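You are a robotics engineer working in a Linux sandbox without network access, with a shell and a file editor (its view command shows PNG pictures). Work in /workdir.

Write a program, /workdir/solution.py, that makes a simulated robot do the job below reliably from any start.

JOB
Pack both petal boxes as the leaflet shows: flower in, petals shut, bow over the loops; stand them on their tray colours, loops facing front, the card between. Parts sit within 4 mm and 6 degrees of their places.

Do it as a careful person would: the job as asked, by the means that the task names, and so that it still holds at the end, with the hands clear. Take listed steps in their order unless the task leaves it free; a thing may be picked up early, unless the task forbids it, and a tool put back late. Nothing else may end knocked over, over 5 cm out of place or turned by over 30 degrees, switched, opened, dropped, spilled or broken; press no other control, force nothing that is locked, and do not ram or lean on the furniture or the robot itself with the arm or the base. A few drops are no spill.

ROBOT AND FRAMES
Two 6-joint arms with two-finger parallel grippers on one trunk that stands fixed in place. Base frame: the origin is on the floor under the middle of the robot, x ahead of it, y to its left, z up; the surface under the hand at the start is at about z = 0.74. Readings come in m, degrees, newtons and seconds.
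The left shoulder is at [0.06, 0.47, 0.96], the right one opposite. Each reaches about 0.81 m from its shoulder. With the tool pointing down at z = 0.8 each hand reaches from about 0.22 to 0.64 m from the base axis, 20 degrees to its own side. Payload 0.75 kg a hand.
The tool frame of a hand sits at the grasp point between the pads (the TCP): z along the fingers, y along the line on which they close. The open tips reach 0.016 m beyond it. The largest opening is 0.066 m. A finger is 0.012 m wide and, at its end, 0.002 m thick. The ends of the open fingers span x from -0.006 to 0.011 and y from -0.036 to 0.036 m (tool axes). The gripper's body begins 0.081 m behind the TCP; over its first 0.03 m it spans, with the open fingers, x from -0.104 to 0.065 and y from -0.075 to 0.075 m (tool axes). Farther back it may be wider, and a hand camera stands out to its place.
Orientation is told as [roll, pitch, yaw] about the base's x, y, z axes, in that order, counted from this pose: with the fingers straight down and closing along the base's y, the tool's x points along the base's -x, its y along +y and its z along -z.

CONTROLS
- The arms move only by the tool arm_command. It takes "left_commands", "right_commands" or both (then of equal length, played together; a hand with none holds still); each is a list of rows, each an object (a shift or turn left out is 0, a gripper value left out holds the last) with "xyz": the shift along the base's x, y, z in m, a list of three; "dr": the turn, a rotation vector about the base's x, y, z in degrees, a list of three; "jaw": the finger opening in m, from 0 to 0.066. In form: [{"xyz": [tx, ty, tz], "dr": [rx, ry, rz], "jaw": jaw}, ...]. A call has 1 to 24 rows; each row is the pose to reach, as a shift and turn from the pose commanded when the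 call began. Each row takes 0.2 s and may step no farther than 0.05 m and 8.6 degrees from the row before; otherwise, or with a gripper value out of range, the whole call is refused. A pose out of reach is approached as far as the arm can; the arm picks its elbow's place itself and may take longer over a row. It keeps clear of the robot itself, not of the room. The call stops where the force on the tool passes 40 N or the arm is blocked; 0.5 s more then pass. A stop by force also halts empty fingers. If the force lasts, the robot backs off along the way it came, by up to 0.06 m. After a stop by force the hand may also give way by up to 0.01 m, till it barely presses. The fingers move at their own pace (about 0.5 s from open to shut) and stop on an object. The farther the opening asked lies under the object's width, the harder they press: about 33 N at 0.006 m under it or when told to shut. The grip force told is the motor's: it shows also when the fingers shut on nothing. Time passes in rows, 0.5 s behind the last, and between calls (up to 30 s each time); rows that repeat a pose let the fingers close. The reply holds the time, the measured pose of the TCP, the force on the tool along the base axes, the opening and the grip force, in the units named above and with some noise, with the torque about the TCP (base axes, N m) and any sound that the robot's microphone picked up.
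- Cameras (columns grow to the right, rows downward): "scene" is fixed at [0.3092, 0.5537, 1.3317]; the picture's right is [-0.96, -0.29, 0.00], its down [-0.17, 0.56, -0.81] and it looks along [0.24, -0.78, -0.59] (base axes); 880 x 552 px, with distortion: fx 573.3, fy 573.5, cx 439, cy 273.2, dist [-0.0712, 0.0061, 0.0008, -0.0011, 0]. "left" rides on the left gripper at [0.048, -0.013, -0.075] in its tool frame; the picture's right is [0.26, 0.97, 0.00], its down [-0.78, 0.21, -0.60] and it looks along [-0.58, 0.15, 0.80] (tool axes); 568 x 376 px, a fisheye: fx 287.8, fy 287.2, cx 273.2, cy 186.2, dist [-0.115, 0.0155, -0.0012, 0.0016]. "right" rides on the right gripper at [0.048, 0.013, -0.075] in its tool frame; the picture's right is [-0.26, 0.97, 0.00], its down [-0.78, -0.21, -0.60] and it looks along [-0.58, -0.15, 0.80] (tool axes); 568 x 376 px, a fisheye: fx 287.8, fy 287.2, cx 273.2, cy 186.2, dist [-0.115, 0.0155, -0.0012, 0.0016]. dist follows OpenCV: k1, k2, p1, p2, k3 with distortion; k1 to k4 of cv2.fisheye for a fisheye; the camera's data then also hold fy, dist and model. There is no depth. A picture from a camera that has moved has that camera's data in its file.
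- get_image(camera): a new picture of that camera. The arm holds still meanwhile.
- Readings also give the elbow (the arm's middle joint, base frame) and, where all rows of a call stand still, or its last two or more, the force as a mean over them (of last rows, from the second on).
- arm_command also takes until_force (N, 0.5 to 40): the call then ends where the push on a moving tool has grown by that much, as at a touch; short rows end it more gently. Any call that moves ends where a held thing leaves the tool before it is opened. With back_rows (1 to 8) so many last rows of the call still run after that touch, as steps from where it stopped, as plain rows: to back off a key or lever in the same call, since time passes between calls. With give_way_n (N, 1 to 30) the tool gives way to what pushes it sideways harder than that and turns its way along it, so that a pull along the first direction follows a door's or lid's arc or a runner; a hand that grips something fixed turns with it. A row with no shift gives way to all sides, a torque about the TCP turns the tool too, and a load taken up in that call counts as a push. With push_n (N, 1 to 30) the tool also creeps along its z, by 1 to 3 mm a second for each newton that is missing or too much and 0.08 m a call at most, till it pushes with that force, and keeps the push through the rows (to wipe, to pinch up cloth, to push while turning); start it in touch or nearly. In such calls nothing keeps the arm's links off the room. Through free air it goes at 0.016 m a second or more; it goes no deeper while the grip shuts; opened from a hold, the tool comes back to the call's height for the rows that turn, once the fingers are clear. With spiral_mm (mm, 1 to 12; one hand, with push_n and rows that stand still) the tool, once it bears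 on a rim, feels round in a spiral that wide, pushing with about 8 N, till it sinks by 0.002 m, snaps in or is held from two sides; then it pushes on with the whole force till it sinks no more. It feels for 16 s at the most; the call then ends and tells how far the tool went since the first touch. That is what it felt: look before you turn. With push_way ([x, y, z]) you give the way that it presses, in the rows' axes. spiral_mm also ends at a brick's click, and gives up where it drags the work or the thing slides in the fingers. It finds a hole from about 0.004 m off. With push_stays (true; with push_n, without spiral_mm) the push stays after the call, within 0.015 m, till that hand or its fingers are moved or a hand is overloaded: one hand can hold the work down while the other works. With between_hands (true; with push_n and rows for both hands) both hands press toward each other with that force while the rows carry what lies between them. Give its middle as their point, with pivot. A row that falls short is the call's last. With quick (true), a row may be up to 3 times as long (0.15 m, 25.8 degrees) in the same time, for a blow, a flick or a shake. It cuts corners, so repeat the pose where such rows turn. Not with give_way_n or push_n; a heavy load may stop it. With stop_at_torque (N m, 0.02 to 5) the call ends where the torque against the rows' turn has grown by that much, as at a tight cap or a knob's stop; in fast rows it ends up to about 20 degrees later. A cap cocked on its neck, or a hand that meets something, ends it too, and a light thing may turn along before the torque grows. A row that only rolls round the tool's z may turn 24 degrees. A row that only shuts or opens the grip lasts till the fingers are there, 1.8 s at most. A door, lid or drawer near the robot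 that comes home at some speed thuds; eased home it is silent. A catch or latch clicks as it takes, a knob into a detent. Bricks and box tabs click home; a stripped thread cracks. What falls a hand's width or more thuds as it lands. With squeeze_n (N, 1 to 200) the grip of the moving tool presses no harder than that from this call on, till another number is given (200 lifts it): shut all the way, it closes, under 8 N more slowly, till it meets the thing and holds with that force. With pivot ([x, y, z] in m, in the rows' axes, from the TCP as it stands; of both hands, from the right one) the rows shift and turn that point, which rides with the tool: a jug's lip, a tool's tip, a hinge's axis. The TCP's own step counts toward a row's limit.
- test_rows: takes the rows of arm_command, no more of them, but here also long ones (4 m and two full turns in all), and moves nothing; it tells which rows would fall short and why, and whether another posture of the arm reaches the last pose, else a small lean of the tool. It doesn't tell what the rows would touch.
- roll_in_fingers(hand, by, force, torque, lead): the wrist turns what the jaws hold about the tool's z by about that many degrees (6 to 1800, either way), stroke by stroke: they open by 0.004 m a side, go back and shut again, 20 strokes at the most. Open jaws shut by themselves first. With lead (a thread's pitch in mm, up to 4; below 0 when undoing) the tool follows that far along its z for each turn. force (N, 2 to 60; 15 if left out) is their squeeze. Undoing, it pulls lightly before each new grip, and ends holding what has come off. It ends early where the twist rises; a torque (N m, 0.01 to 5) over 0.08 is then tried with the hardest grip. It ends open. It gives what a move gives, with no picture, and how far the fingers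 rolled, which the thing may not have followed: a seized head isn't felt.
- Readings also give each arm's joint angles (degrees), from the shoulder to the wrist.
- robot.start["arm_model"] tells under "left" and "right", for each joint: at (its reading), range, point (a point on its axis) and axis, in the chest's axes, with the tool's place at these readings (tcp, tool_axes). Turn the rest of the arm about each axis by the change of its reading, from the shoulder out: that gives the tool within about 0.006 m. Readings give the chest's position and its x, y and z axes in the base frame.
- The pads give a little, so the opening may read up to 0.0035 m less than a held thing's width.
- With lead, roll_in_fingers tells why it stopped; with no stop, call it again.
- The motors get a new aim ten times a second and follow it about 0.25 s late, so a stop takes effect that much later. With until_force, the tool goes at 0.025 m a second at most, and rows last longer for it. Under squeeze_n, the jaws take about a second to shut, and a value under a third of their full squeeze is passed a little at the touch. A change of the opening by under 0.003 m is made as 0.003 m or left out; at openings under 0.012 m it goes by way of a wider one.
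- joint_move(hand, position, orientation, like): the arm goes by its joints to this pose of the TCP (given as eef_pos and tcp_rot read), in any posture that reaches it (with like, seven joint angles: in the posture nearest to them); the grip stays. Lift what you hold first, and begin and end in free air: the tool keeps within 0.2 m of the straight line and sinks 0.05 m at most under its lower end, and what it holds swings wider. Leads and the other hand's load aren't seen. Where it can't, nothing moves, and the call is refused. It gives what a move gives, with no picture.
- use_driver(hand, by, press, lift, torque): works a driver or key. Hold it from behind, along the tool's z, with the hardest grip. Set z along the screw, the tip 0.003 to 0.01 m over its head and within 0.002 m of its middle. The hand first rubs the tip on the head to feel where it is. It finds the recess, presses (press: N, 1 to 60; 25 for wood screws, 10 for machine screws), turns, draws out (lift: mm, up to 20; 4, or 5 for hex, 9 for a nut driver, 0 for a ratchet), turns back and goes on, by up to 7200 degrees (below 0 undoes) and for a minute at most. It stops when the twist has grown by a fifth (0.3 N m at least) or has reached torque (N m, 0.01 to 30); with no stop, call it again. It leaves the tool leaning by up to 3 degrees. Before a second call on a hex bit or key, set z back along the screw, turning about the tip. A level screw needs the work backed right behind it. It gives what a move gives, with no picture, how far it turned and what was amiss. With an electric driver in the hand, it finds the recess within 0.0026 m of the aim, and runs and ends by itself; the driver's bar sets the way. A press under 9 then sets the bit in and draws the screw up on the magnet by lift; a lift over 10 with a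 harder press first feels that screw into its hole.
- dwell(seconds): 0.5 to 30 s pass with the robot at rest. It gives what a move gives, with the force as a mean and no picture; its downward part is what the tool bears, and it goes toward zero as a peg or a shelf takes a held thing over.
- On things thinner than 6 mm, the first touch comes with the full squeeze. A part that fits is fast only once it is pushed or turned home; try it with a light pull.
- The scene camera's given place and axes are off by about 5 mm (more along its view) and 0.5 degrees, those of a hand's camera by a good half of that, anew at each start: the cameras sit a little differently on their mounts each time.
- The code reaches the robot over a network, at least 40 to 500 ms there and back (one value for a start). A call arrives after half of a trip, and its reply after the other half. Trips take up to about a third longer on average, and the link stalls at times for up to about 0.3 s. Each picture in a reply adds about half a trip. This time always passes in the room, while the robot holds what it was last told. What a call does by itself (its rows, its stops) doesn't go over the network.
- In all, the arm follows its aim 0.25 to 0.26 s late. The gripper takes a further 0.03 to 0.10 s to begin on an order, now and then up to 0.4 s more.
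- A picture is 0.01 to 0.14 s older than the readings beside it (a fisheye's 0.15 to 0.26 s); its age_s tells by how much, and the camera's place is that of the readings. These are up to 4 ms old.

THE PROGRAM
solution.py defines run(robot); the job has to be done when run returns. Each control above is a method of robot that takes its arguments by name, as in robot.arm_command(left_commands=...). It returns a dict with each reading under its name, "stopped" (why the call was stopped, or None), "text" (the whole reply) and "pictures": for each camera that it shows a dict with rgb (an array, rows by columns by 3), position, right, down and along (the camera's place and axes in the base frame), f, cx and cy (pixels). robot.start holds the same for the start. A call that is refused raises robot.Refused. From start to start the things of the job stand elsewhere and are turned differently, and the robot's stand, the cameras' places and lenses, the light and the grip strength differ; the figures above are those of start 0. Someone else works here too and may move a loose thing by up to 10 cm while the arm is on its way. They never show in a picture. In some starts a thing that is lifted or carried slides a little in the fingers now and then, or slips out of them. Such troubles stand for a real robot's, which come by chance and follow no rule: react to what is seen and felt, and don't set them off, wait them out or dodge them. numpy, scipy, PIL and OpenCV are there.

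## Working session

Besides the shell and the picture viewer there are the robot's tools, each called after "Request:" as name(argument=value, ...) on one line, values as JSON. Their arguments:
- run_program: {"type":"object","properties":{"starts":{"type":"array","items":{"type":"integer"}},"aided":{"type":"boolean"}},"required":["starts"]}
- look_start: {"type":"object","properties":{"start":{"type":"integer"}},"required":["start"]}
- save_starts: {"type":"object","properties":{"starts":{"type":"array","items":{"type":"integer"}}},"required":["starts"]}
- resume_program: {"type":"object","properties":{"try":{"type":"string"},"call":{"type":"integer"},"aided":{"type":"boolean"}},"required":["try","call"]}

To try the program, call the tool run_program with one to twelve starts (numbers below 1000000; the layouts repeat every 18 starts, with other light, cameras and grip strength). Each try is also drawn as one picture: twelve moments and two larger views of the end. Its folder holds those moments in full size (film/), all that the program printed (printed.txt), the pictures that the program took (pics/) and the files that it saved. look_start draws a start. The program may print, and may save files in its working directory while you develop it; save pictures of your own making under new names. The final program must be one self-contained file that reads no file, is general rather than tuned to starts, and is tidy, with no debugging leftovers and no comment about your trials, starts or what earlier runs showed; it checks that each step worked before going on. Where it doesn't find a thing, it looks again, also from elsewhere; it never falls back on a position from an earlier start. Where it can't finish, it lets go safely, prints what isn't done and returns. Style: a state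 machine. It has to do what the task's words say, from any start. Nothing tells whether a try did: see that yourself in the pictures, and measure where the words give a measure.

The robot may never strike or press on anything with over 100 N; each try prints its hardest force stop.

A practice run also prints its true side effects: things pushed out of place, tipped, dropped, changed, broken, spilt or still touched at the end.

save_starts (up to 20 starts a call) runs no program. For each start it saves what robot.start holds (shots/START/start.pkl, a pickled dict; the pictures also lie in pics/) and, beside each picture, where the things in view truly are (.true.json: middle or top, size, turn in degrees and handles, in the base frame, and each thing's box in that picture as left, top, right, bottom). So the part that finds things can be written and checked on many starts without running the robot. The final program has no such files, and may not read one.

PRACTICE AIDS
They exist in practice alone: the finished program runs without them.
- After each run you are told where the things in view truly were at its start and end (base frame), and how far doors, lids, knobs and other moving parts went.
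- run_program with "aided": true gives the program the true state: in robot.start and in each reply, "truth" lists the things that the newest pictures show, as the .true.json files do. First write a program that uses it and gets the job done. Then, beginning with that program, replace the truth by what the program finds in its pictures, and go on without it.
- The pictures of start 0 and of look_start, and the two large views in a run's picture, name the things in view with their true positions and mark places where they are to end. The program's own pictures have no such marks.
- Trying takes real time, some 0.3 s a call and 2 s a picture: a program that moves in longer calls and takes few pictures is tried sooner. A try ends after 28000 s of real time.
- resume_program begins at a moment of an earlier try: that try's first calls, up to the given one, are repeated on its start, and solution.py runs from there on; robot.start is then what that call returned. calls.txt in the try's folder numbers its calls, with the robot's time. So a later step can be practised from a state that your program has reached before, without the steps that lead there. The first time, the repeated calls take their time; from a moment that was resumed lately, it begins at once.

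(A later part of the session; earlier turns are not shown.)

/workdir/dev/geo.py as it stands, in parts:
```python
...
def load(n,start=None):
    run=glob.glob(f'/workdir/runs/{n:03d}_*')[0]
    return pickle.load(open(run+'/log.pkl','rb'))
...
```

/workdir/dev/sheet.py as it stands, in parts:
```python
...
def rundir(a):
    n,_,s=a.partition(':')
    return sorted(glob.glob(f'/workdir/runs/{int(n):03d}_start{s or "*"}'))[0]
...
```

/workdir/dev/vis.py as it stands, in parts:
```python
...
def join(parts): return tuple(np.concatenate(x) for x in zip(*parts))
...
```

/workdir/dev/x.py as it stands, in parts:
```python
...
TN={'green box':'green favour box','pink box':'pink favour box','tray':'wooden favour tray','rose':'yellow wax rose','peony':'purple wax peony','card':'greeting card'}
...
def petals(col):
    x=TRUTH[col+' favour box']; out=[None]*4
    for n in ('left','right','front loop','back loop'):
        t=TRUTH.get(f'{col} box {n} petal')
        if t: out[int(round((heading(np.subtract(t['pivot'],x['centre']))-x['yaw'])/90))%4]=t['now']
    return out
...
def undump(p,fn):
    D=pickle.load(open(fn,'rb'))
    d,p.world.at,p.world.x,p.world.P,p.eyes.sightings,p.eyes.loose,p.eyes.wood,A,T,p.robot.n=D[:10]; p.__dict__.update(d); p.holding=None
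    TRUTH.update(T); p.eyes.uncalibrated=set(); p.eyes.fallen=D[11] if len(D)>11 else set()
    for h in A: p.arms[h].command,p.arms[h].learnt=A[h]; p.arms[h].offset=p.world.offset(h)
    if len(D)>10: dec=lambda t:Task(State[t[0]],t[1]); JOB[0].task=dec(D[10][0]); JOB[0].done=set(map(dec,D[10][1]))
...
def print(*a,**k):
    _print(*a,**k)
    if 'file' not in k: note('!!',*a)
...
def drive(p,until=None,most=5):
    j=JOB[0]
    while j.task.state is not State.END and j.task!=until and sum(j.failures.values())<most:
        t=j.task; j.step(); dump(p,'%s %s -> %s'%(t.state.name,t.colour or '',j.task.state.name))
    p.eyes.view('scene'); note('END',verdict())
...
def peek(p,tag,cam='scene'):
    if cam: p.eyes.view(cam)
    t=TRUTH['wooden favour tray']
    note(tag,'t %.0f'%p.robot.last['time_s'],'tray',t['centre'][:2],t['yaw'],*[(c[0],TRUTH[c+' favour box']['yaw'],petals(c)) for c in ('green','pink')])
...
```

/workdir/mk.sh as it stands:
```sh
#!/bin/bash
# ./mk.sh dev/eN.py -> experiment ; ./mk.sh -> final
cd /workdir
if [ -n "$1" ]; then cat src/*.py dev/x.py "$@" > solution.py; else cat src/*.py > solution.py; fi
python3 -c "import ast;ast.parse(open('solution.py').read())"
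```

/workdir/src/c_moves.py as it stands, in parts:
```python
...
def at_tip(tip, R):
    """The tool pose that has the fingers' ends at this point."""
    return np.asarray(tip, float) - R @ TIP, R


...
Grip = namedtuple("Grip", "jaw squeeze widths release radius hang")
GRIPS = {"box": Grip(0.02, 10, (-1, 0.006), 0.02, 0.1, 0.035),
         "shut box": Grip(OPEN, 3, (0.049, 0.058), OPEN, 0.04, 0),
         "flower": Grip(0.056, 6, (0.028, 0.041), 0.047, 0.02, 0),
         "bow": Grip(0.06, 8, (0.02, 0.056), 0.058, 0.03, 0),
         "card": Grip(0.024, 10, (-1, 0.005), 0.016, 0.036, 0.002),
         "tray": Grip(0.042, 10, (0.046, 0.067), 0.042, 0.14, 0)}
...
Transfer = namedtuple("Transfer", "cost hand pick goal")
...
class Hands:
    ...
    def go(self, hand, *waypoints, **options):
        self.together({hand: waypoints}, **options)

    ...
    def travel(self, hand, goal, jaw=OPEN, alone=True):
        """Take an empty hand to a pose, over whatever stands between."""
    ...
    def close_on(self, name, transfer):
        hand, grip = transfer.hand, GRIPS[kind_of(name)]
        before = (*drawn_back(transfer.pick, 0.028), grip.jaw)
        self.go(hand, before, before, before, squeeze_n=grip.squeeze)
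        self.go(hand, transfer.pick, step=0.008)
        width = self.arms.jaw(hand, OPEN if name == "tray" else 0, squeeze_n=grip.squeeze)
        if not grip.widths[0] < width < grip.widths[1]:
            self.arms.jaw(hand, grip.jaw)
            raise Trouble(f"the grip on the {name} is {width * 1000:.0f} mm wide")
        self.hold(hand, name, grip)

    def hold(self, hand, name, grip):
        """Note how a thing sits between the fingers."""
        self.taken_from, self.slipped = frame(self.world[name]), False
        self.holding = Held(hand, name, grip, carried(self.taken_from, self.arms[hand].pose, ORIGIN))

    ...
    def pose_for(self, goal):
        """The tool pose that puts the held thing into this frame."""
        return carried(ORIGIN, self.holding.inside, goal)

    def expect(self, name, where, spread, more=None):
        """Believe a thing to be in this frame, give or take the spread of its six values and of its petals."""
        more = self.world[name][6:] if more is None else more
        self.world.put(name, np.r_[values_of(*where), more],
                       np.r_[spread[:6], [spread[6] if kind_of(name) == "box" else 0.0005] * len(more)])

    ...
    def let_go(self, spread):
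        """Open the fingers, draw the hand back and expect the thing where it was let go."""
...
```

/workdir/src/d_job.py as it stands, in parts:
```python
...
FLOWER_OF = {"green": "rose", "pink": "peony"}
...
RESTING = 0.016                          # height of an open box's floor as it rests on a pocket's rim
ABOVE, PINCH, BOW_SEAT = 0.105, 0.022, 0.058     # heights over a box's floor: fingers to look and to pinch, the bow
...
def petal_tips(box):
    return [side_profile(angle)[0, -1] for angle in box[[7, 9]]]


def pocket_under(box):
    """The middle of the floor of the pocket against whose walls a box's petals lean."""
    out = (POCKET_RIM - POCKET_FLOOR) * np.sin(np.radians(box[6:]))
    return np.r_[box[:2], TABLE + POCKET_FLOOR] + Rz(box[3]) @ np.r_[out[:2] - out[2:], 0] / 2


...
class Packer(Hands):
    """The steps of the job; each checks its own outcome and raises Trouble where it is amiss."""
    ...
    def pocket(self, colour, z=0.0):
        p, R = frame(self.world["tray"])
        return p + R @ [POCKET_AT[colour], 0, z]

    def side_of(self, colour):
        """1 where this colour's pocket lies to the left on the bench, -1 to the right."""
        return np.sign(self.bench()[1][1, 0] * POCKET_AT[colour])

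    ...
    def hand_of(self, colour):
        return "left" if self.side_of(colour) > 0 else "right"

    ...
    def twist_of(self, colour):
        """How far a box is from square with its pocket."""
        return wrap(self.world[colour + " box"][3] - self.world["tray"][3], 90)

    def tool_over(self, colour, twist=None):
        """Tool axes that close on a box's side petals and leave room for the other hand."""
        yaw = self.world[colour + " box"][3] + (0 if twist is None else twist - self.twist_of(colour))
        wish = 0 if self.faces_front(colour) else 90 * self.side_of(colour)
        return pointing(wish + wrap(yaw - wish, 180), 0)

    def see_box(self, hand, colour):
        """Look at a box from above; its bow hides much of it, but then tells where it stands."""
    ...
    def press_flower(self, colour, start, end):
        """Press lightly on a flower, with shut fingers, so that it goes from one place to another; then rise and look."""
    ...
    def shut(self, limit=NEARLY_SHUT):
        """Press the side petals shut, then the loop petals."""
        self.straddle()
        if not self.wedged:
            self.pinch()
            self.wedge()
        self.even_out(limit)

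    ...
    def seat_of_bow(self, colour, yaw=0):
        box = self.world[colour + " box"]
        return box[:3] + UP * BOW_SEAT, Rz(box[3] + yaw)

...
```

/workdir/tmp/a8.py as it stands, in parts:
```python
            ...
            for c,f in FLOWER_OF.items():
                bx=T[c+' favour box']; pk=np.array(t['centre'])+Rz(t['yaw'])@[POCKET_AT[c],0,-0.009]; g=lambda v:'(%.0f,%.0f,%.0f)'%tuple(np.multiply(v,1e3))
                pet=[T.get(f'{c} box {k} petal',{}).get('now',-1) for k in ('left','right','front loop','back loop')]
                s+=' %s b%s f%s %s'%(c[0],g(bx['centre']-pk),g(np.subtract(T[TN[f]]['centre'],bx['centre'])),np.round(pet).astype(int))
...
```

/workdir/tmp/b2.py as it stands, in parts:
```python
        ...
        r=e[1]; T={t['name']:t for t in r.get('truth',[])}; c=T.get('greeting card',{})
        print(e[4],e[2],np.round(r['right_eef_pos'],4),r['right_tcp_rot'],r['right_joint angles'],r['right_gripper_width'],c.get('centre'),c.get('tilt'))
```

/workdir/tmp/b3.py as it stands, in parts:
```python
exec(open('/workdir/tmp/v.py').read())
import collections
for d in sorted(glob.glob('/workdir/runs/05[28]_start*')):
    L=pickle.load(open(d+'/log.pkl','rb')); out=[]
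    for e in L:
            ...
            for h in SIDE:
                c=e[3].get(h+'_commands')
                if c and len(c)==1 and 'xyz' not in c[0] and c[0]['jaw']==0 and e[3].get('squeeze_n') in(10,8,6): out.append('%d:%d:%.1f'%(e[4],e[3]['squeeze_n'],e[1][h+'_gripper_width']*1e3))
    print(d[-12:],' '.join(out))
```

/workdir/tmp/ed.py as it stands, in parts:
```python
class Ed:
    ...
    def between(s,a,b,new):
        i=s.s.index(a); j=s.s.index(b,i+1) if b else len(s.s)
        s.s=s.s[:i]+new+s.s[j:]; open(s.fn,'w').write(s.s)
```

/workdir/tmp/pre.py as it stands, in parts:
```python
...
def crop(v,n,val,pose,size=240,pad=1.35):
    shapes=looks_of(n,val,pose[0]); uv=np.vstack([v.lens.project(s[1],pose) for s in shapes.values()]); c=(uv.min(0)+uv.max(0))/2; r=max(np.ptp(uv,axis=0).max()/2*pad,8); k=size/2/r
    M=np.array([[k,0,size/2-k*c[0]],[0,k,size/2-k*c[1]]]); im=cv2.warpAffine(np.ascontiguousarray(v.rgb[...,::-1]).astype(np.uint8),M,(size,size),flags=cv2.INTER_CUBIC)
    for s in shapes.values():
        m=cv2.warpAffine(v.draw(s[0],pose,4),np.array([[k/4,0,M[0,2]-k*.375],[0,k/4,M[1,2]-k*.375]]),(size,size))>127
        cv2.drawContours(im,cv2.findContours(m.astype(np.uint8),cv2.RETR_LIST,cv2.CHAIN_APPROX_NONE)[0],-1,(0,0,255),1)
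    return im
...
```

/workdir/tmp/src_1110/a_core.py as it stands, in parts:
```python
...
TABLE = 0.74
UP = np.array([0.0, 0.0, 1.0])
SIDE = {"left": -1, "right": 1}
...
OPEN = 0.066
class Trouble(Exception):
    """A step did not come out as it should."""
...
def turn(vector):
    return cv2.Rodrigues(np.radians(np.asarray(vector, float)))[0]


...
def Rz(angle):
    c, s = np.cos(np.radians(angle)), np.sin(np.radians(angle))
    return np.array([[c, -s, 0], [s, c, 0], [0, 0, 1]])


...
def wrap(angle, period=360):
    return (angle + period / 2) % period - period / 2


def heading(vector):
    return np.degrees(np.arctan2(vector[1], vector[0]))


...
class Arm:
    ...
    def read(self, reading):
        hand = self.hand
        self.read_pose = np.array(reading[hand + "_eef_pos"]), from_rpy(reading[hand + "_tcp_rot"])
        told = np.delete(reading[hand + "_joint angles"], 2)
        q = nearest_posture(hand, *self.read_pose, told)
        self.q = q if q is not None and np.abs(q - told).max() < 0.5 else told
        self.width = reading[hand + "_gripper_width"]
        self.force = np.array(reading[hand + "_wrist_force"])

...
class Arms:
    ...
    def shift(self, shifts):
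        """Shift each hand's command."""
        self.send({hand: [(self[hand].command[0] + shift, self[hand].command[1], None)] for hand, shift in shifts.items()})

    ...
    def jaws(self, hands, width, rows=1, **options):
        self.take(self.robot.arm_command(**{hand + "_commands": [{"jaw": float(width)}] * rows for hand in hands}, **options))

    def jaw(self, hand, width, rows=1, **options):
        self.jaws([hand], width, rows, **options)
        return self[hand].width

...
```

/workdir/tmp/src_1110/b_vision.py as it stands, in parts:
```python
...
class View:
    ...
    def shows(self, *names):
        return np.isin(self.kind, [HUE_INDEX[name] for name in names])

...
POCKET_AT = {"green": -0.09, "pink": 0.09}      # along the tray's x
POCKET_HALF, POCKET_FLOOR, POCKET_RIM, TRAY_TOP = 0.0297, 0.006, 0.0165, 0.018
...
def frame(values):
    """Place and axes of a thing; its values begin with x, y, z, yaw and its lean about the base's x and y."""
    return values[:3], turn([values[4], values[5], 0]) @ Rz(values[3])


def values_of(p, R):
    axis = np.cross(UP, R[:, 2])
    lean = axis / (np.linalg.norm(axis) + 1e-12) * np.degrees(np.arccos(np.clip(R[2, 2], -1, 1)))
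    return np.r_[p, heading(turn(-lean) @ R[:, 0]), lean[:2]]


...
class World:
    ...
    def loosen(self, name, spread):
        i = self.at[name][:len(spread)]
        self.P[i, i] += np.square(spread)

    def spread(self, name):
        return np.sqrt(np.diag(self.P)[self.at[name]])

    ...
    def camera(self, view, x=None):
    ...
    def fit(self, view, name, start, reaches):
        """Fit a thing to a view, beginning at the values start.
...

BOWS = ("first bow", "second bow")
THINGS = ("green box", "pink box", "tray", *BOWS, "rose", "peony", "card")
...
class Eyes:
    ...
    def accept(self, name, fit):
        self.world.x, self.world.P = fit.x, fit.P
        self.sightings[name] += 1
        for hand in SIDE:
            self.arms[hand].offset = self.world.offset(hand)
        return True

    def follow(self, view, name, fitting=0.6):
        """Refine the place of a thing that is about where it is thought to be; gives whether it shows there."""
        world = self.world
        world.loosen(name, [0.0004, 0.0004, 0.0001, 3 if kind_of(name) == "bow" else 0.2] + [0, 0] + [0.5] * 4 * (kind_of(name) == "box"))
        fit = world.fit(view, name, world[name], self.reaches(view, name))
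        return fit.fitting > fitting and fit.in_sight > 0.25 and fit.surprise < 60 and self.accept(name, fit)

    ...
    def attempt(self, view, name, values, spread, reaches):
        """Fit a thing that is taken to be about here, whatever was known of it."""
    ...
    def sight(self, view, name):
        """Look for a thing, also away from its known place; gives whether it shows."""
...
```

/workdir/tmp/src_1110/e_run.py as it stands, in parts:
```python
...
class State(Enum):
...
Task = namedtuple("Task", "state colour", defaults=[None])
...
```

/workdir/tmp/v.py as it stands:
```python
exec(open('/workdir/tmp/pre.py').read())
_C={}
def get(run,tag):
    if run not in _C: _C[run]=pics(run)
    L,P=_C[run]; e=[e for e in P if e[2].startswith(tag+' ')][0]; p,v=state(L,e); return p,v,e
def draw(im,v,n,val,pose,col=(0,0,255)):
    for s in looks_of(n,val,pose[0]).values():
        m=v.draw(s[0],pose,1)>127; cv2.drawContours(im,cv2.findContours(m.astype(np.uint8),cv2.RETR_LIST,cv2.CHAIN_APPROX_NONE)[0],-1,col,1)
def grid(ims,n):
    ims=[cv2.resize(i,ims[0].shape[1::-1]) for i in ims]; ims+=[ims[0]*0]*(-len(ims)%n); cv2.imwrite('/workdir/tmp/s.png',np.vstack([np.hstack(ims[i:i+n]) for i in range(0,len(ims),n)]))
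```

```bash
cd /workdir; cat > tmp/tr2.py <<'EOF'
exec(open('/workdir/tmp/v.py').read())
r,a,b=sys.argv[1],int(sys.argv[2]),int(sys.argv[3]); cols=sys.argv[4:] or ['green','pink']
L=pickle.load(open(rundir(r)+'/log.pkl','rb')); T={}; last=None
for e in L:
    if e[0]=='move': T.update({t['name']:t for t in e[1].get('truth',[])}); n=e[4]
    elif e[0]=='pic': T.update(e[5]); continue
    else: continue
    if a<=n<=b and e[2]!='dwell':
        t=T[TN['tray']]; s=''; g=lambda v:'(%.0f,%.0f,%.0f)'%tuple(np.multiply(v,1e3)); kw=e[3]
        for c in cols:
            f=FLOWER_OF[c]; bx=T[c+' favour box']; pk=np.array(t['centre'])+Rz(t['yaw'])@[POCKET_AT[c],0,-0.009]; h='left' if pk[1]>0 else 'right'
            pet=[T.get(f'{c} box {k} petal',{}).get('now',-1) for k in ('left','right','front loop','back loop')]
            k=kw.get(h+'_commands') or []
            s+=' | %s b%s y%.0f t%.0f f%s %s h%s y%.0f w%.1f F%.0f n%d'%(c[0],g(bx['centre']-pk),bx['yaw'],bx['tilt'],g(np.subtract(T[TN[f]]['centre'],bx['centre'])),np.round(pet).astype(int),g(np.array(e[1][h+'_eef_pos'])-pk),e[1][h+'_tcp_rot'][2],e[1][h+'_gripper_width']*1e3,e[1][h+'_wrist_force'][2],len(k))
        print(n,s,kw.get('squeeze_n',''),'STOP' if e[1]['stopped'] else '')
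EOF
python3 tmp/tr2.py 59:141 335 404
```

```text
335  | g b(1,0,6) y91 t0 f(-1,0,16) [7 4 0 0] h(-2,0,43) y90 w66.1 F2 n15 | p b(0,-0,6) y-96 t0 f(-1,0,11) [5 7 0 0] h(0,-11,45) y-96 w66.1 F2 n15 5 
336  | g b(1,0,6) y91 t0 f(-1,0,16) [7 4 0 0] h(-1,-2,41) y90 w66.1 F2 n2 | p b(0,-0,6) y-96 t0 f(-1,0,11) [5 7 0 0] h(-0,-11,42) y-96 w66.1 F2 n2  
337  | g b(1,0,6) y91 t0 f(-1,0,16) [7 4 0 0] h(-4,1,39) y90 w66.1 F-4 n2 | p b(0,-0,6) y-96 t0 f(-1,0,11) [5 7 0 0] h(0,-10,43) y-96 w66.1 F-3 n2  
338  | g b(1,0,6) y91 t0 f(-1,0,16) [7 4 0 0] h(-2,-1,42) y90 w66.1 F-4 n2 | p b(0,-0,6) y-96 t0 f(-1,0,11) [5 7 0 0] h(-0,-10,44) y-97 w66.1 F-1 n2  
339  | g b(1,0,6) y91 t0 f(-1,0,16) [7 4 0 0] h(-3,-0,40) y90 w66.1 F1 n2 | p b(0,-0,6) y-96 t0 f(-1,0,11) [5 7 0 0] h(-0,-11,42) y-97 w66.1 F1 n2  
340  | g b(1,0,6) y91 t0 f(-1,0,16) [7 4 0 0] h(-3,0,40) y90 w66.1 F-0 n2 | p b(0,-0,6) y-96 t0 f(-1,0,11) [5 7 0 0] h(-0,-11,42) y-97 w66.1 F-1 n2  
345  | g b(1,0,6) y91 t0 f(-1,0,16) [7 4 0 0] h(-3,-1,40) y90 w66.1 F1 n2 | p b(0,-0,6) y-96 t0 f(-1,0,11) [5 7 0 0] h(-0,-11,42) y-97 w66.1 F0 n2  
346  | g b(1,0,6) y91 t0 f(-1,0,16) [7 4 0 0] h(-2,-2,41) y90 w66.1 F2 n2 | p b(0,-0,6) y-96 t0 f(-1,0,11) [5 7 0 0] h(-0,-11,42) y-97 w66.1 F1 n2  
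347  | g b(1,0,6) y91 t0 f(-1,0,16) [7 4 0 0] h(-3,-2,41) y90 w66.1 F-2 n2 | p b(0,-0,6) y-96 t0 f(-1,0,11) [5 7 0 0] h(1,-10,43) y-96 w66.1 F0 n2  
348  | g b(1,0,6) y91 t0 f(-1,0,16) [7 4 0 0] h(-3,-2,41) y90 w66.1 F-2 n2 | p b(0,-0,6) y-96 t0 f(-1,0,11) [5 7 0 0] h(1,-10,43) y-96 w66.1 F1 n0  
349  | g b(1,0,6) y91 t0 f(-1,0,16) [7 4 0 0] h(-3,-2,41) y90 w66.1 F-0 n2 | p b(0,-0,6) y-96 t0 f(-1,0,11) [5 7 0 0] h(1,-10,44) y-96 w66.1 F-1 n2  
350  | g b(-0,0,7) y91 t0 f(0,0,15) [0 0 0 0] h(-2,-2,41) y90 w54.0 F0 n1 | p b(0,-0,7) y-96 t0 f(-1,0,10) [0 0 0 0] h(1,-10,44) y-96 w54.0 F0 n1 3 
351  | g b(-1,0,27) y-2 t0 f(0,1,15) [0 0 0 0] h(1,-6,62) y-4 w54.0 F2 n18 | p b(0,-0,7) y-96 t0 f(0,0,10) [0 0 0 0] h(1,-10,44) y-96 w54.0 F0 n0  
354  | g b(-1,0,32) y-2 t1 f(0,0,15) [0 0 0 0] h(1,-6,66) y-4 w54.0 F-5 n1 | p b(0,-0,7) y-96 t0 f(0,0,10) [0 0 0 0] h(1,-10,44) y-96 w54.0 F-0 n0  
355  | g b(-2,0,25) y-2 t1 f(1,0,15) [0 0 0 0] h(0,-6,59) y-3 w54.0 F2 n2 | p b(0,-0,7) y-96 t0 f(0,0,10) [0 0 0 0] h(1,-10,44) y-96 w54.0 F0 n0  
356  | g b(-1,1,25) y-2 t1 f(0,0,15) [0 0 0 0] h(1,-5,59) y-4 w54.0 F-4 n2 | p b(0,-0,7) y-96 t0 f(0,0,10) [0 0 0 0] h(2,-10,44) y-96 w54.0 F0 n0  
357  | g b(-1,0,25) y-2 t1 f(0,0,16) [0 0 0 0] h(1,-6,60) y-3 w54.0 F-5 n2 | p b(0,1,7) y-96 t0 f(0,-1,10) [0 0 0 0] h(2,-10,44) y-96 w54.0 F1 n0  
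358  | g b(-0,-1,6) y-2 t0 f(0,1,16) [0 0 0 0] h(1,-6,41) y-3 w54.0 F4 n8 | p b(0,1,7) y-96 t0 f(0,0,11) [0 0 0 0] h(2,-10,44) y-96 w54.0 F-0 n0  
359  | g b(-0,0,6) y-2 t0 f(0,0,16) [0 0 0 0] h(1,-6,40) y-3 w54.0 F1 n0 | p b(1,1,6) y-90 t0 f(0,0,11) [0 0 0 0] h(3,-8,66) y-82 w41.8 F1 n18  STOP
360  | g b(-0,0,6) y-2 t0 f(0,0,16) [0 0 0 0] h(2,-6,41) y-3 w54.0 F-1 n0 | p b(1,1,6) y-90 t0 f(0,0,11) [ 4 14  0  0] h(4,-7,66) y-82 w65.7 F-1 n1  
361  | g b(-0,-1,7) y-2 t0 f(0,1,15) [0 0 0 0] h(2,-7,41) y-3 w54.0 F-0 n0 | p b(1,1,6) y-90 t0 f(0,0,11) [ 4 17  0  0] h(7,-4,106) y-82 w65.7 F-4 n3  
362  | g b(-0,-1,7) y-2 t0 f(0,1,15) [0 0 0 0] h(2,-7,41) y-3 w54.0 F-1 n0 | p b(1,1,6) y-90 t0 f(0,0,11) [ 4 17  0  0] h(5,-4,163) y-82 w65.7 F-4 n3 200 
363  | g b(-0,-1,6) y-2 t0 f(0,1,16) [13 11  0  0] h(2,-7,41) y-3 w65.7 F-0 n2 | p b(1,1,6) y-90 t0 f(0,0,11) [ 4 17  0  0] h(5,-4,164) y-82 w65.7 F-5 n0  
364  | g b(-0,-1,6) y-2 t0 f(0,1,16) [19 11  0  0] h(5,-10,130) y-3 w65.7 F-5 n7 | p b(1,1,6) y-91 t0 f(0,0,11) [ 5 17  0  0] h(5,-4,165) y-82 w65.7 F-3 n0  
365  | g b(-0,-1,6) y-2 t0 f(0,1,16) [19 11  0  0] h(5,-10,130) y-3 w65.7 F-3 n1 | p b(1,1,6) y-91 t0 f(0,0,11) [ 5 17  0  0] h(5,-4,165) y-82 w65.7 F-4 n0 200 
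366  | g b(-0,-1,6) y-2 t0 f(0,1,16) [19 11  0  0] h(5,-10,131) y-3 w65.7 F-3 n0 | p b(1,1,6) y-91 t0 f(0,0,11) [ 5 17  0  0] h(5,-4,166) y-82 w65.7 F-3 n2  
367  | g b(-0,-1,6) y-2 t0 f(0,1,16) [19 11  0  0] h(5,-10,131) y-3 w65.7 F-4 n0 | p b(1,1,6) y-91 t0 f(0,0,11) [ 5 17  0  0] h(6,-4,166) y-82 w65.7 F-2 n1 200 
368  | g b(-0,-1,6) y-2 t0 f(0,1,16) [19 11  0  0] h(-58,360,220) y-2 w65.7 F0 n16 | p b(1,1,6) y-91 t0 f(0,0,11) [ 5 17  0  0] h(6,-3,167) y-82 w65.7 F-2 n0  
369  | g b(-0,-1,6) y-2 t0 f(0,1,16) [19 11  0  0] h(-59,360,220) y-2 w65.7 F-0 n0 | p b(1,1,6) y-91 t0 f(0,0,11) [ 5 17  0  0] h(-60,-354,226) y-0 w65.7 F0 n18  
371  | g b(-0,-1,6) y-2 t0 f(0,1,16) [19 11  0  0] h(-59,360,220) y-2 w65.7 F-1 n0 | p b(1,1,6) y-91 t0 f(0,0,11) [ 5 17  0  0] h(4,-6,137) y-83 w65.7 F2 n18  
374  | g b(-0,-1,6) y-2 t0 f(0,1,16) [19 11  0  0] h(3,-10,130) y-3 w65.7 F2 n16 | p b(1,1,6) y-91 t0 f(0,0,11) [ 5 17  0  0] h(3,-6,135) y-83 w65.7 F2 n0  
377  | g b(-0,-1,6) y-2 t0 f(0,1,16) [ 9 12  0  0] h(3,-7,48) y-4 w63.8 F3 n16 | p b(1,1,6) y-91 t0 f(0,0,11) [5 3 0 0] h(6,-7,52) y-84 w62.7 F3 n16 5 
378  | g b(-0,-1,6) y-2 t0 f(0,1,16) [ 5 12  0  0] h(4,-10,47) y-4 w63.8 F2 n2 | p b(1,1,6) y-91 t0 f(0,0,11) [5 5 0 0] h(4,-7,50) y-84 w62.7 F3 n2  
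379  | g b(-0,0,6) y-2 t0 f(0,0,16) [10 12  0  0] h(2,-7,44) y-4 w63.8 F1 n2 | p b(1,1,6) y-91 t0 f(0,0,11) [5 9 0 0] h(2,-8,47) y-84 w62.7 F1 n2  
380  | g b(-0,0,6) y-2 t0 f(0,0,16) [ 7 12  0  0] h(3,-9,43) y-4 w63.8 F1 n2 | p b(1,1,6) y-91 t0 f(0,0,11) [6 7 0 0] h(4,-8,47) y-84 w62.7 F2 n2  
381  | g b(-0,0,6) y-2 t0 f(0,0,16) [10 12  0  0] h(1,-7,42) y-4 w63.8 F-1 n2 | p b(1,1,6) y-91 t0 f(0,0,11) [6 7 0 0] h(4,-8,46) y-84 w62.7 F2 n2  
382  | g b(-0,0,6) y-2 t0 f(0,0,16) [10 12  0  0] h(1,-7,42) y-4 w63.8 F-2 n2 | p b(1,1,6) y-91 t0 f(0,0,11) [6 8 0 0] h(3,-9,46) y-84 w62.7 F-2 n2  
383  | g b(-0,-1,7) y-2 t0 f(0,1,15) [0 0 0 0] h(1,-7,42) y-4 w53.6 F-0 n1 | p b(1,1,7) y-91 t0 f(0,0,10) [0 0 0 0] h(3,-8,47) y-84 w55.1 F0 n1 3 
384  | g b(-1,-1,7) y-2 t0 f(0,0,15) [0 0 0 0] h(0,-7,42) y-4 w53.6 F0 n0 | p b(2,2,7) y-92 t1 f(-2,-1,10) [0 0 0 0] h(3,-5,67) y-92 w39.5 F1 n19  STOP
385  | g b(-1,-1,7) y-2 t0 f(0,0,15) [0 0 0 0] h(1,-7,42) y-4 w53.6 F-2 n0 | p b(2,2,6) y-92 t0 f(-2,-1,11) [ 1 17  0  0] h(3,-5,67) y-92 w66.1 F1 n1  
386  | g b(-1,-1,7) y-2 t0 f(0,0,15) [0 0 0 0] h(1,-7,43) y-4 w53.6 F0 n0 | p b(2,2,6) y-92 t0 f(-2,-1,11) [ 1 28  0  0] h(4,-3,101) y-92 w66.1 F-5 n3  
387  | g b(-1,-2,7) y-2 t0 f(0,1,15) [0 0 0 0] h(1,-7,43) y-4 w53.6 F-0 n0 | p b(2,2,6) y-92 t0 f(-2,-1,11) [ 1 28  0  0] h(2,-4,160) y-92 w66.1 F-5 n3 200 
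388  | g b(-1,-2,6) y-2 t0 f(0,1,16) [13  4  0  0] h(1,-7,43) y-4 w65.7 F-1 n2 | p b(2,2,6) y-92 t0 f(-2,-1,11) [ 1 28  0  0] h(2,-4,160) y-92 w66.1 F-5 n0  
389  | g b(-1,-1,6) y-2 t0 f(0,0,16) [25  5  0  0] h(2,-7,125) y-3 w65.7 F-5 n7 | p b(2,2,6) y-92 t0 f(-2,-1,11) [ 1 27  0  0] h(3,-4,163) y-92 w66.1 F-4 n0  
390  | g b(-1,-1,6) y-2 t0 f(0,0,16) [25  5  0  0] h(2,-7,126) y-3 w65.7 F-4 n1 | p b(2,2,6) y-92 t0 f(-2,-1,11) [ 1 27  0  0] h(3,-4,163) y-92 w66.1 F-4 n0 200 
391  | g b(-1,-1,6) y-2 t0 f(0,0,16) [25  5  0  0] h(2,-8,126) y-3 w65.7 F-3 n0 | p b(2,2,6) y-92 t0 f(-2,-1,11) [ 1 27  0  0] h(3,-4,163) y-92 w66.1 F-4 n2  
392  | g b(-1,-1,6) y-2 t0 f(0,0,16) [25  5  0  0] h(2,-8,126) y-3 w65.7 F-3 n0 | p b(2,2,6) y-92 t0 f(-2,-1,11) [ 1 27  0  0] h(3,-3,163) y-92 w66.1 F-4 n1 200 
393  | g b(-1,-1,6) y-2 t0 f(0,0,16) [25  5  0  0] h(-61,362,215) y-2 w65.7 F0 n16 | p b(2,2,6) y-92 t0 f(-2,-1,11) [ 1 27  0  0] h(3,-3,165) y-92 w66.1 F-2 n0  
394  | g b(-1,-1,6) y-2 t0 f(0,0,16) [25  5  0  0] h(-62,362,215) y-2 w65.7 F0 n0 | p b(2,2,6) y-92 t0 f(-2,-1,11) [ 1 27  0  0] h(-63,-354,223) y-0 w66.1 F2 n19  
396  | g b(-1,-1,6) y-2 t0 f(0,0,16) [25  5  0  0] h(-63,362,215) y-2 w65.7 F-0 n0 | p b(2,2,6) y-92 t0 f(-2,-1,11) [ 1 27  0  0] h(-1,-8,127) y-91 w66.1 F3 n19  
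399  | g b(-1,-1,6) y-2 t0 f(0,0,16) [25  5  0  0] h(-0,-6,121) y-4 w65.7 F3 n16 | p b(2,2,6) y-92 t0 f(-2,-1,11) [ 1 27  0  0] h(-1,-8,125) y-92 w66.1 F3 n0  
402  | g b(-0,-2,6) y-2 t0 f(0,1,16) [19  2  0  0] h(1,-11,76) y-4 w62.7 F2 n17 | p b(2,2,6) y-92 t0 f(-1,0,11) [ 2 27  0  0] h(-7,-12,70) y-93 w66.1 F-3 n17 5 STOP
403  | g b(-1,-2,6) y-2 t0 f(1,1,16) [22  1  0  0] h(1,-10,76) y-4 w65.7 F1 n2 | p b(2,2,6) y-92 t0 f(-1,0,11) [ 2 27  0  0] h(-7,-12,70) y-93 w66.1 F-2 n0  
404  | g b(-1,-2,6) y-2 t0 f(1,1,16) [27  1  0  0] h(4,-12,130) y-4 w65.7 F-4 n5 | p b(2,2,6) y-92 t0 f(-1,0,11) [ 2 27  0  0] h(-7,-13,70) y-93 w66.1 F-2 n0  
```

```bash
cd /workdir; cat > tmp/f5.py <<'EOF'
exec(open('/workdir/tmp/v.py').read())
def petals_as(T,col,yaw):
    x=T[col+' favour box']; out=[None]*4
    for n in ('left','right','front loop','back loop'):
        t=T.get(f'{col} box {n} petal')
        if t: out[int(round((heading(np.subtract(t['pivot'],x['centre']))-yaw)/90))%4]=t['now']
    return out
ims=[]
for run,tag,col in [('59:141','c%d'%n,c) for n,c in zip((331,334,373,376,398,401,414,417,430,433),['pink','green']*5)]:
    p,v,e=get(run,tag); T=e[5]; name=col+' box'; bow={'pink':'first bow','green':'second bow'}[col]
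    p.eyes.sight(v,bow); box=p.world[name].copy(); b=p.world[bow].copy()
    tr0=p.pocket(col); ok=p.eyes.follow(v,'tray'); tr1=p.pocket(col); b=p.world[bow].copy()
    t=T[TN['tray']]; pk=np.array(t['centre'])+Rz(t['yaw'])@[POCKET_AT[col],0,0]; tb=T[col+' favour box']
    yaw=box[3]+wrap(b[3]-box[3],180); fits=[]
    for a in ((5,5),(14,14),(25,4),(4,25)):
        f=p.eyes.attempt(v,name,np.r_[b[:2],TABLE+POCKET_FLOOR,yaw,0,0,0,a[0],0,a[1]],np.r_[0.0015,0.0015,0.0003,1.5,.2,.2,.5,6,.5,6],(12,8,5,3,3)); fits.append(f)
    w=lambda f:f.x[p.world.at[name]]
    best=max(fits,key=lambda f:f.fitting*f.in_sight); x=w(best)
    print(tag,col,'true',petals_as(T,col,yaw)[1::2],'yaw err bow %.1f fit %.1f'%(wrap(yaw-tb['yaw'],180),wrap(x[3]-tb['yaw'],180)),' '.join('%.0f/%.0f%s'%(f.fitting*100,f.in_sight*100,np.round(w(f)[[7,9]]).astype(int)) for f in fits),
      '| pocket-box true',np.round((pk-tb['centre'])[:2]*1e3),'by petals',np.round((pocket_under(x)-x[:3])[:2]*1e3,1),'by tray',ok,np.round((tr0-x[:3])[:2]*1e3,1),np.round((tr1-x[:3])[:2]*1e3,1))
    ims.append(crop(v,name,x,p.world.camera(v,best.x),240,1.6))
grid(ims,5)
EOF
python3 tmp/f5.py
```

```text
c331 pink true [7.0, 5.3] yaw err bow 1.7 fit 1.3 83/51[9 4] 55/66[14  8] 54/74[25  4] 10/50[ 6 25] | pocket-box true [-0.  0.] by petals [-0.4  0. ] by tray True [-0.3  0.2] [-0.2  1.1]
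c334 green true [4.5, 7.3] yaw err bow 0.7 fit 0.6 81/47[5 8] 77/50[6 8] 15/56[25  7] 49/74[ 5 25] | pocket-box true [-1. -0.] by petals [-0.2 -0. ] by tray True [ 0.2 -0.7] [ 0.3 -1.3]
c373 pink true [17.0, 4.6] yaw err bow 2.4 fit 1.5 74/78[17  5] 71/79[17  6] 72/79[19  4] 13/57[ 4 25] | pocket-box true [-1. -1.] by petals [-1.1 -0. ] by tray True [-0.4 -0.7] [-0.5 -0.4]
c376 green true [10.9, 18.8] yaw err bow -0.4 fit -0.2 67/39[10  5] 62/59[13 18] 11/46[25  4] 69/51[10 20] | pocket-box true [0. 1.] by petals [0.  0.4] by tray True [-1.4 -0.2] [-1.7 -0.1]
c398 pink true [27.4, 1.4] yaw err bow 1.6 fit 0.8 57/59[6 1] 84/75[24  8] 91/74[28  1] 14/65[ 4 25] | pocket-box true [-2. -2.] by petals [-2.4  0. ] by tray True [-1.9 -1.2] [-1.9 -0.7]
c401 green true [4.7, 24.7] yaw err bow 0.2 fit 0.4 82/36[4 5] 82/40[ 7 18] 2/41[25  4] 87/46[ 5 24] | pocket-box true [1. 1.] by petals [0.1 1.7] by tray True [-0.8  1.1] [-0.5  1.4]
c414 pink true [27.1, 1.7] yaw err bow 1.5 fit 0.8 64/63[6 3] 85/75[25  8] 89/79[28  2] 16/67[ 5 25] | pocket-box true [-2. -2.] by petals [-2.3  0. ] by tray True [-1.7 -1.3] [-1.1 -0.4]
c417 green true [1.3, 27.0] yaw err bow 0.1 fit 0.3 80/42[3 6] 91/49[ 6 20] 6/50[25  5] 91/63[ 3 26] | pocket-box true [1. 2.] by petals [0.1 2. ] by tray True [-1.  1.] [-0.8  1.4]
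c430 pink true [26.2, 2.8] yaw err bow 1.2 fit 0.7 60/61[7 5] 80/76[23  9] 96/73[27  3] 20/74[ 9 25] | pocket-box true [-1. -2.] by petals [-2.1  0. ] by tray True [-1.2 -1.6] [-0.5 -0.9]
c433 green true [1.4, 27.4] yaw err bow 0.4 fit 0.5 90/37[3 5] 88/59[ 7 24] 8/48[25  4] 88/65[ 2 27] | pocket-box true [0. 2.] by petals [0.1 2.2] by tray True [-1.4  1.5] [-1.2  2.1]
```

View /workdir/tmp/s.png

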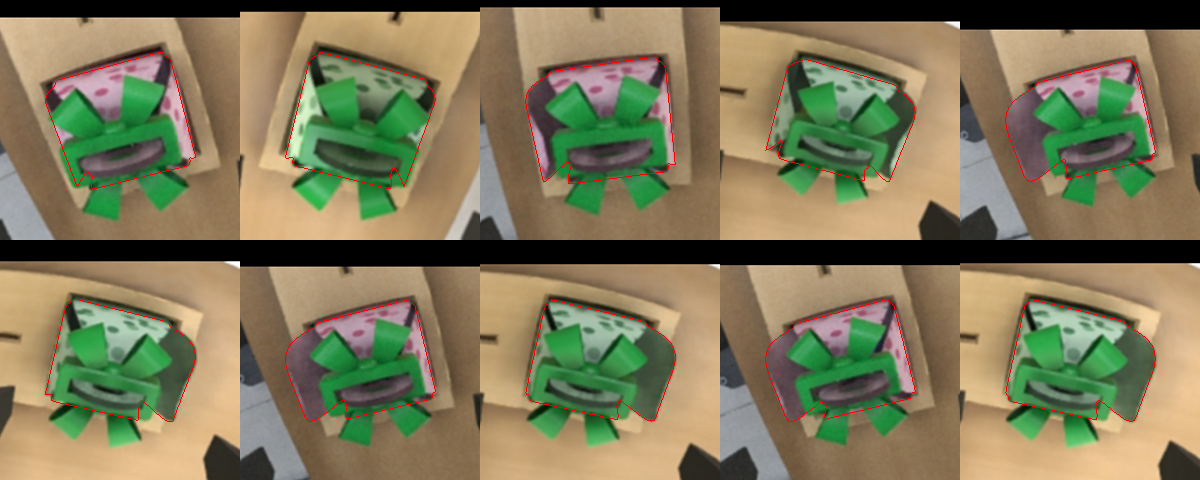

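```bash
cd /workdir; python3 - <<'EOF'
exec(open('/workdir/tmp/ed.py').read())
e=Ed('b_vision.py')
e('''    def candidates(self, view, name, values):''','''    def choose(self, view, name, guesses, spread, reaches):
        """Fit a thing from each of several guesses and keep the best; gives whether it shows."""
        best = max((self.attempt(view, name, np.array(guess), np.array(spread), reaches) for guess in guesses),
                   key=lambda fit: (fit.fitting - 0.5) * fit.in_sight)
        return best.fitting > 0.55 and best.in_sight > 0.3 and self.accept(name, best)

    def candidates(self, view, name, values):''')
e=Ed('d_job.py')
e.between('    def see_box(self','    def press_flower(','''    def see_box(self, hand, colour):
        """Look at a box from above; its bow hides much of it, but then tells where it stands."""
        name, bow = colour + " box", self.bows.get(colour)
        self.world.loosen(name, [0.001, 0.001, 0.0003, 1.5, 0, 0, 4, 4, 4, 4])
        if bow:
            self.expect(bow, self.seat_of_bow(colour), np.maximum([0.003, 0.003, 0.0005, 2, 3, 3], self.world.spread(name)[:6]))
        view = self.eyes.view(hand)
        if not self.eyes.sight(view, bow or name):
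            raise Trouble(f"the {name} does not show on the tray")
        if bow:
            yaw = self.world[name][3] + wrap(self.world[bow][3] - self.world[name][3], 180)
            floor = np.r_[self.world[bow][:2], TABLE + POCKET_FLOOR]
            if self.world[bow][2] - BOW_SEAT > floor[2] + 0.005:
                return self.expect(name, (self.world[bow][:3] - UP * BOW_SEAT, Rz(yaw)), [0.002] * 3 + [2] * 4)
            self.expect(name, (floor, Rz(yaw)), [0.001, 0.001, 0.0003, 1.5, 0.2, 0.2, 4])
            self.eyes.choose(view, name, [[*floor, yaw, 0, 0, 0, a, 0, b] for a, b in ((5, 5), (14, 14), (25, 4), (4, 25))],
                             [0.0015, 0.0015, 0.0003, 1.5, 0.2, 0.2, 0.5, 6, 0.5, 6], (12, 8, 5, 3, 3))
            self.wedged &= self.world[name][[7, 9]].sum() < 22

    def reseat(self, colour):
        """Take a box that has dropped on to its pocket's rim by its bow, turn it square and press it in."""
        name, bow, hand = colour + " box", self.bows[colour], self.hand_of(colour)
        (top, axes), square, R = frame(self.world[bow]), Rz(-self.twist_of(colour)), self.tool_over(colour)
        floor, yaw = self.pocket(colour, POCKET_FLOOR), self.world[name][3] - self.twist_of(colour)
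        self.wedged = False
        self.close_on(bow, Transfer(0, hand, at_tip(top + UP * 0.004, R), None))
        over, seated = (self.pose_for((np.r_[floor[:2], z], square @ axes)) for z in (top[2], floor[2] + BOW_SEAT + 0.001))
        self.go(hand, over, over, step=0.003, free=False)
        self.go(hand, seated, seated, step=0.002, free=False)
        self.let_go([0.002, 0.002, 0.002, 3, 3, 3])
        self.expect(name, (floor, Rz(yaw)), [0.003, 0.003, 0.005, 4, 1, 1, 6], [0, 15, 0, 15])

    def over_box(self, colour, alone=True):
        """Bring its hand over a box and look at it from there."""
        name, hand = colour + " box", self.hand_of(colour)
        for _ in range(4):
            place = self.world[name][:3]
            self.travel(hand, at_tip(place + UP * ABOVE, self.tool_over(colour)), alone=alone)
            self.see_box(hand, colour)
            if colour in self.bows and self.world[name][2] > TABLE + POCKET_FLOOR + 0.005:
                self.reseat(colour)
            elif np.linalg.norm(self.world[name][:3] - place) < 0.008:
                return hand
        raise Trouble(f"the {name} does not stay in place")

''')
e.between('''            fits = [self.eyes.attempt(view, name, np.r_[end[:2]''','''            if sum(petal_tips(''','''            guesses = [[*end[:2], TABLE + z, box[3], 0, 0, *[angle] * 4]
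                       for z, angle in ((level - 0.002, 18), (level, 30), (RESTING - 0.001, 55))]
            if not self.eyes.choose(view, name, guesses, [0.002, 0.002, 0.0015, 2, 1.5, 1.5, 9, 9, 9, 9], (20, 12, 8, 5, 3, 3)):
                raise Trouble(f"the {name} does not show in its pocket")
''')
e.between('''        view, fits = self.eyes.view(hand), []''','''        return abs(np.degrees(np.arcsin(''','''        guesses = [[*values_of(middle + UP * POCKET_RIM - leant[:, 2] * (POCKET_RIM - POCKET_FLOOR), leant), TRAY_TOP - POCKET_FLOOR]
                   for leant in (axes @ turn([lean, 0, 0]) for lean in (-8, -4, 0, 4, 8))]
        if not self.eyes.choose(self.eyes.view(hand), "card", guesses, [0.002, 0.002, 0.0005, 1.5, 3, 3, 0.0005], (12, 8, 5, 3, 3)):
            raise Trouble("the card does not stand in its slot")
''')
e('''        self.hold(hand, name, GRIPS["shut box"])
''','''        self.arms.jaw(hand, 0, squeeze_n=GRIPS["shut box"].squeeze)
        self.hold(hand, name, GRIPS["shut box"])
''')
e('''        """Press the side petals shut."""
        grip = GRIPS["shut box"]
        self.arms.jaws(SIDE, 0, squeeze_n=grip.squeeze)
        for hand in SIDE:
            if not grip.widths[0] < self.arms[hand].width < grip.widths[1]:
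''','''        """Press the side petals shut, so gently that the flowers do not shift."""
        least, most = GRIPS["shut box"].widths
        self.arms.jaws(SIDE, 0, squeeze_n=3)
        for hand in SIDE:
            if not least < self.arms[hand].width < most:
''')
e('''            self.expect(name, (self.taken_from[0], Rz(self.world[name][3])), [0.003, 0.003, 0.001, 6, 1, 1, 6], [0, 15, 0, 15])''',
'''            self.expect(name, (self.taken_from[0] + UP * 0.006, Rz(self.world[name][3])), [0.004, 0.004, 0.006, 12, 1, 1, 6], [0, 15, 0, 15])''')
e=Ed('c_moves.py')
e('"shut box": Grip(OPEN, 3, ','"shut box": Grip(OPEN, 8, ')
EOF
sed -n '/^def search(view/,/^class World/p' src/b_vision.py; sed -n '/^def lying/,/^class Eyes/p' src/b_vision.py
cat > dev/e53.py <<'EOF'
DROPS={'green':[],'pink':[]}
_tb=Packer.turn_box
def _tb2(p,colour):
    if not DROPS[colour]: return _tb(p,colour)
    a=DROPS[colour].pop(0); name,hand=colour+' box',p.hand_of(colour)
    p.arms.jaw(hand,0,squeeze_n=8); p.hold(hand,name,GRIPS['shut box']); floor,yaw=p.world[name][:3],p.world[name][3]-p.twist_of(colour); s=p.side_of(colour)
    p.go(hand,*[p.pose_for((floor+UP*z,Rz(b))) for z,b in ((0,yaw),(0.021,yaw),(0.021,yaw),(0.021,yaw-a*s))],step=0.007)
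    p.arms.jaw(hand,OPEN,squeeze_n=200); p.go(hand,p.pose_for((floor+UP*0.021,Rz(yaw-(a+12)*s))))
    p.holding=p.holding._replace(); p.still_held=lambda:(p.__dict__.pop('still_held'),False)[1]
    peek(p,'dropped',None); raise Trouble('injected drop')
Packer.turn_box=_tb2
def main(p):
    undump(p,'/workdir/runs/059_start141/s327.pkl'); DROPS['green']+=[35]; DROPS['pink']+=[2,60]; drive(p,Task(State.CARD),most=7)
EOF
./mk.sh dev/e53.py
```

```text
def search(view, pose, name, values):
    """Values at which a thing that lies like this, but elsewhere, would fit the picture; the best first."""
    kind = kind_of(name)
    if kind == "tray":
        return search_tray(view, pose, values)
    (colour, shape), = looks_of(name, np.r_[0, 0, values[2], 0, values[4:]], pose[0]).items()
    level = shape[0][..., 2].mean()
    covered = view.dark | view.mask(*IN_FRONT.get(kind, ("green", "pink")))
    worth = np.where(view.mask(colour), 1, np.where(covered, 0, -1)).astype(np.float32)
    found = []
    for p, area in blobs(view, pose, colour, level):
        p = p * [1, 1, 0]
        size = [np.count_nonzero(view.draw(placed(shape, p, Rz(a))[0], pose)) for a in (0, 60, 120)]
        if not 0.12 * min(size) < area < 1.6 * max(size):
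            continue
        for yaws in [[values[3]]] if kind == "flower" else [range(0, 90, 6), range(90, 180, 6)]:
            at = p
            for _ in range(2):
                score, shift, yaw = max(((*overlay(view, pose, placed(shape, at, Rz(a))[0], worth), a) for a in yaws),
                                        key=lambda trial: trial[0])
                at = on_level(pose, view.lens.rays(view.lens.project(at + UP * level, pose) + shift), level) * [1, 1, 0]
                yaws = [yaw] if kind == "flower" else range(yaw - 8, yaw + 9, 2)
            if score > 0.42 and on_work_area(at):
                found.append((score, np.r_[at[:2], values[2], values[3] + wrap(yaw - values[3], 180), values[4:]]))
    return [values for _, values in sorted(found, key=lambda item: -item[0])]


# ---------------------------------------------------------------- what is known of the arms and the things

Fit = namedtuple("Fit", "x P fitting in_sight surprise")


class World:
def lying(name, fallen=False):
    """The values of a thing as it is laid out, and how far they may differ where only a search has placed it.

    A thing that has fallen may lie on or against another.
    """
    kind = kind_of(name)
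    more = {"box": [FLAT] * 4, "card": [0.012]}.get(kind, [])
    height, lean, petals = (0.012, 0.2 if kind == "flower" else 8, 6) if fallen else (0.0003, 0.2, 1.5)
    return (np.r_[0, 0, TABLE + 0.008 * (kind == "card"), 0, 0, 0, more],
            np.r_[0.03, 0.03, height, 0.1 if kind == "flower" else 10, lean, lean, [petals if kind == "box" else 0.0003] * len(more)])


class Eyes:
```

Request:
resume_program(try="runs/059_start141", call=327, aided=true)

```text
start 141: the program ran to its end; ended at 566 s after 27 calls; force stops 0; side effects: favour green left is still touched; favour green right is still touched; favour pink left is still touched; favour pink right is still touched; picture: runs/060_start141/film.png
truly, at the start (base frame, m): wooden favour tray middle [0.594, -0.03, 0.749], turned -90.0 degrees; green favour box middle [0.326, -0.006, 0.74], turned -100.0 degrees; yellow wax rose middle [0.476, -0.049, 0.755], turned 175.0 degrees; ribbon bow middle [0.463, 0.188, 0.746], turned -11.0 degrees; pink favour box middle [0.463, -0.158, 0.74], turned -157.0 degrees; purple wax peony middle [0.443, -0.294, 0.75], turned -14.0 degrees; ribbon bow middle [0.352, -0.14, 0.746], turned -84.0 degrees; greeting card middle [0.584, -0.303, 0.773], turned -111.0 degrees; pink box left petal middle [0.482, -0.205, 0.752], turned to 72.2 degrees (shut 0.0, open 70.0); pink box back loop petal middle [0.411, -0.18, 0.757], turned to 72.1 degrees (shut 0.0, open 70.0); card holder middle [0.584, -0.303, 0.75], turned -111.0 degrees; pink box front loop petal middle [0.515, -0.136, 0.757], turned to 72.1 degrees (shut 0.0, open 70.0); pink box right petal middle [0.444, -0.112, 0.752], turned to 72.2 degrees (shut 0.0, open 70.0); green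 box front loop petal middle [0.335, 0.05, 0.757], turned to 72.1 degrees (shut 0.0, open 70.0); green box right petal middle [0.276, 0.002, 0.752], turned to 72.2 degrees (shut 0.0, open 70.0); green box left petal middle [0.376, -0.015, 0.752], turned to 72.2 degrees (shut 0.0, open 70.0)
truly, at the end (base frame, m): wooden favour tray middle [0.335, 0.001, 0.749], turned -92.0 degrees; green favour box middle [0.338, 0.09, 0.758], turned 53.0 degrees; yellow wax rose middle [0.337, 0.09, 0.774], turned 107.0 degrees; ribbon bow middle [0.337, 0.09, 0.822], turned -128.0 degrees; pink favour box middle [0.331, -0.089, 0.747], turned -96.0 degrees; ribbon bow middle [0.331, -0.088, 0.81], turned -96.0 degrees; greeting card middle [0.584, -0.303, 0.773], turned -111.0 degrees; pink box back loop petal middle [0.329, -0.11, 0.779], turned to -0.0 degrees (shut 0.0, open 70.0); green box back loop petal middle [0.351, 0.107, 0.791], turned to -0.0 degrees (shut 0.0, open 70.0); pink box front loop petal middle [0.333, -0.068, 0.779], turned to -0.0 degrees (shut 0.0, open 70.0); pink box right petal middle [0.307, -0.086, 0.772], turned to -0.0 degrees (shut 0.0, open 70.0); pink box left petal middle [0.356, -0.091, 0.772], turned to -0.0 degrees (shut 0.0, open 70.0); green box front loop petal middle [0.325, 0.073, 0.791], turned to -0.0 degrees (shut 0.0, open 70.0); green box right petal middle [0.36, 0.073, 0.784], turned to 9.9 degrees (shut 0.0, open 70.0); green box left petal middle [0.315, 0.108, 0.784], turned to 10.1 degrees (shut 0.0, open 70.0); card holder middle [0.584, -0.303, 0.75], turned -111.0 degrees
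truly, parts that move: pink box left petal turns from 0 (shut) to 70 (open) degrees: 72.2 at the start, -0 to 84 on the way, -0 at the end; pink box back loop petal turns from 0 (shut) to 70 (open) degrees: 72.1 at the start, -0 to 72.1 on the way, -0 at the end; pink box front loop petal turns from 0 (shut) to 70 (open) degrees: 72.1 at the start, -0 to 72.1 on the way, -0 at the end; pink box right petal turns from 0 (shut) to 70 (open) degrees: 72.2 at the start, -0 to 72.7 on the way, -0 at the end; green box front loop petal turns from 0 (shut) to 70 (open) degrees: 72.1 at the start, -0 to 72.1 on the way, -0 at the end; green box right petal turns from 0 (shut) to 70 (open) degrees: 72.2 at the start, -0 to 84 on the way, 9.9 at the end; green box left petal turns from 0 (shut) to 70 (open) degrees: 72.2 at the start, -0 to 84 on the way, 10.1 at the end; green box back loop petal turns from 0 (shut) to 70 (open) degrees: 72.1 at the start, -0 to 72.1 on the way, -0 at the end
STAND: injected drop
j.task),[enc(t) for t in j.done]),p.eyes.fallen),open('s%d.pkl'%p.robot.n,'wb'))
    ~~~~~~~~~~~^^^^^^^^^^^^^^^^^^^^^^^^^^^^^^^^^^^^^^^^^^^^^^^^^^^^^^^^^^^^^^^^^^^^^^^^^^^^^^^^^^^^^^^^^^^^^^^^^^^^^^^^^^^^^^^^^^^^^^^^^^^^^^^^^^^^^^^^^^^^^^^^^^^^^^^^^^^^^^^^^^^^^^^^^^^^^^^^^^^^^^^^^^^^^^^^^^^^^^^^^^^^^^^^^^^^^^^^^^^^^^^^^^^^^^^^^^^^^^^
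AttributeError: Can't get local object '_tb2.<locals>.<lambda>'
```

```bash
cd /workdir; python3 - <<'EOF'
s=open('dev/e53.py').read()
s=s.replace("    p.holding=p.holding._replace(); p.still_held=lambda:(p.__dict__.pop('still_held'),False)[1]\n","    LOST.append(1)\n")
s=s.replace("_tb=Packer.turn_box","LOST=[]; _sh=Packer.still_held\nPacker.still_held=lambda p:(LOST.pop() and False) if LOST else _sh(p)\n_tb=Packer.turn_box")
open('dev/e53.py','w').write(s)
EOF
./mk.sh dev/e53.py
```

```text
(no output)
```

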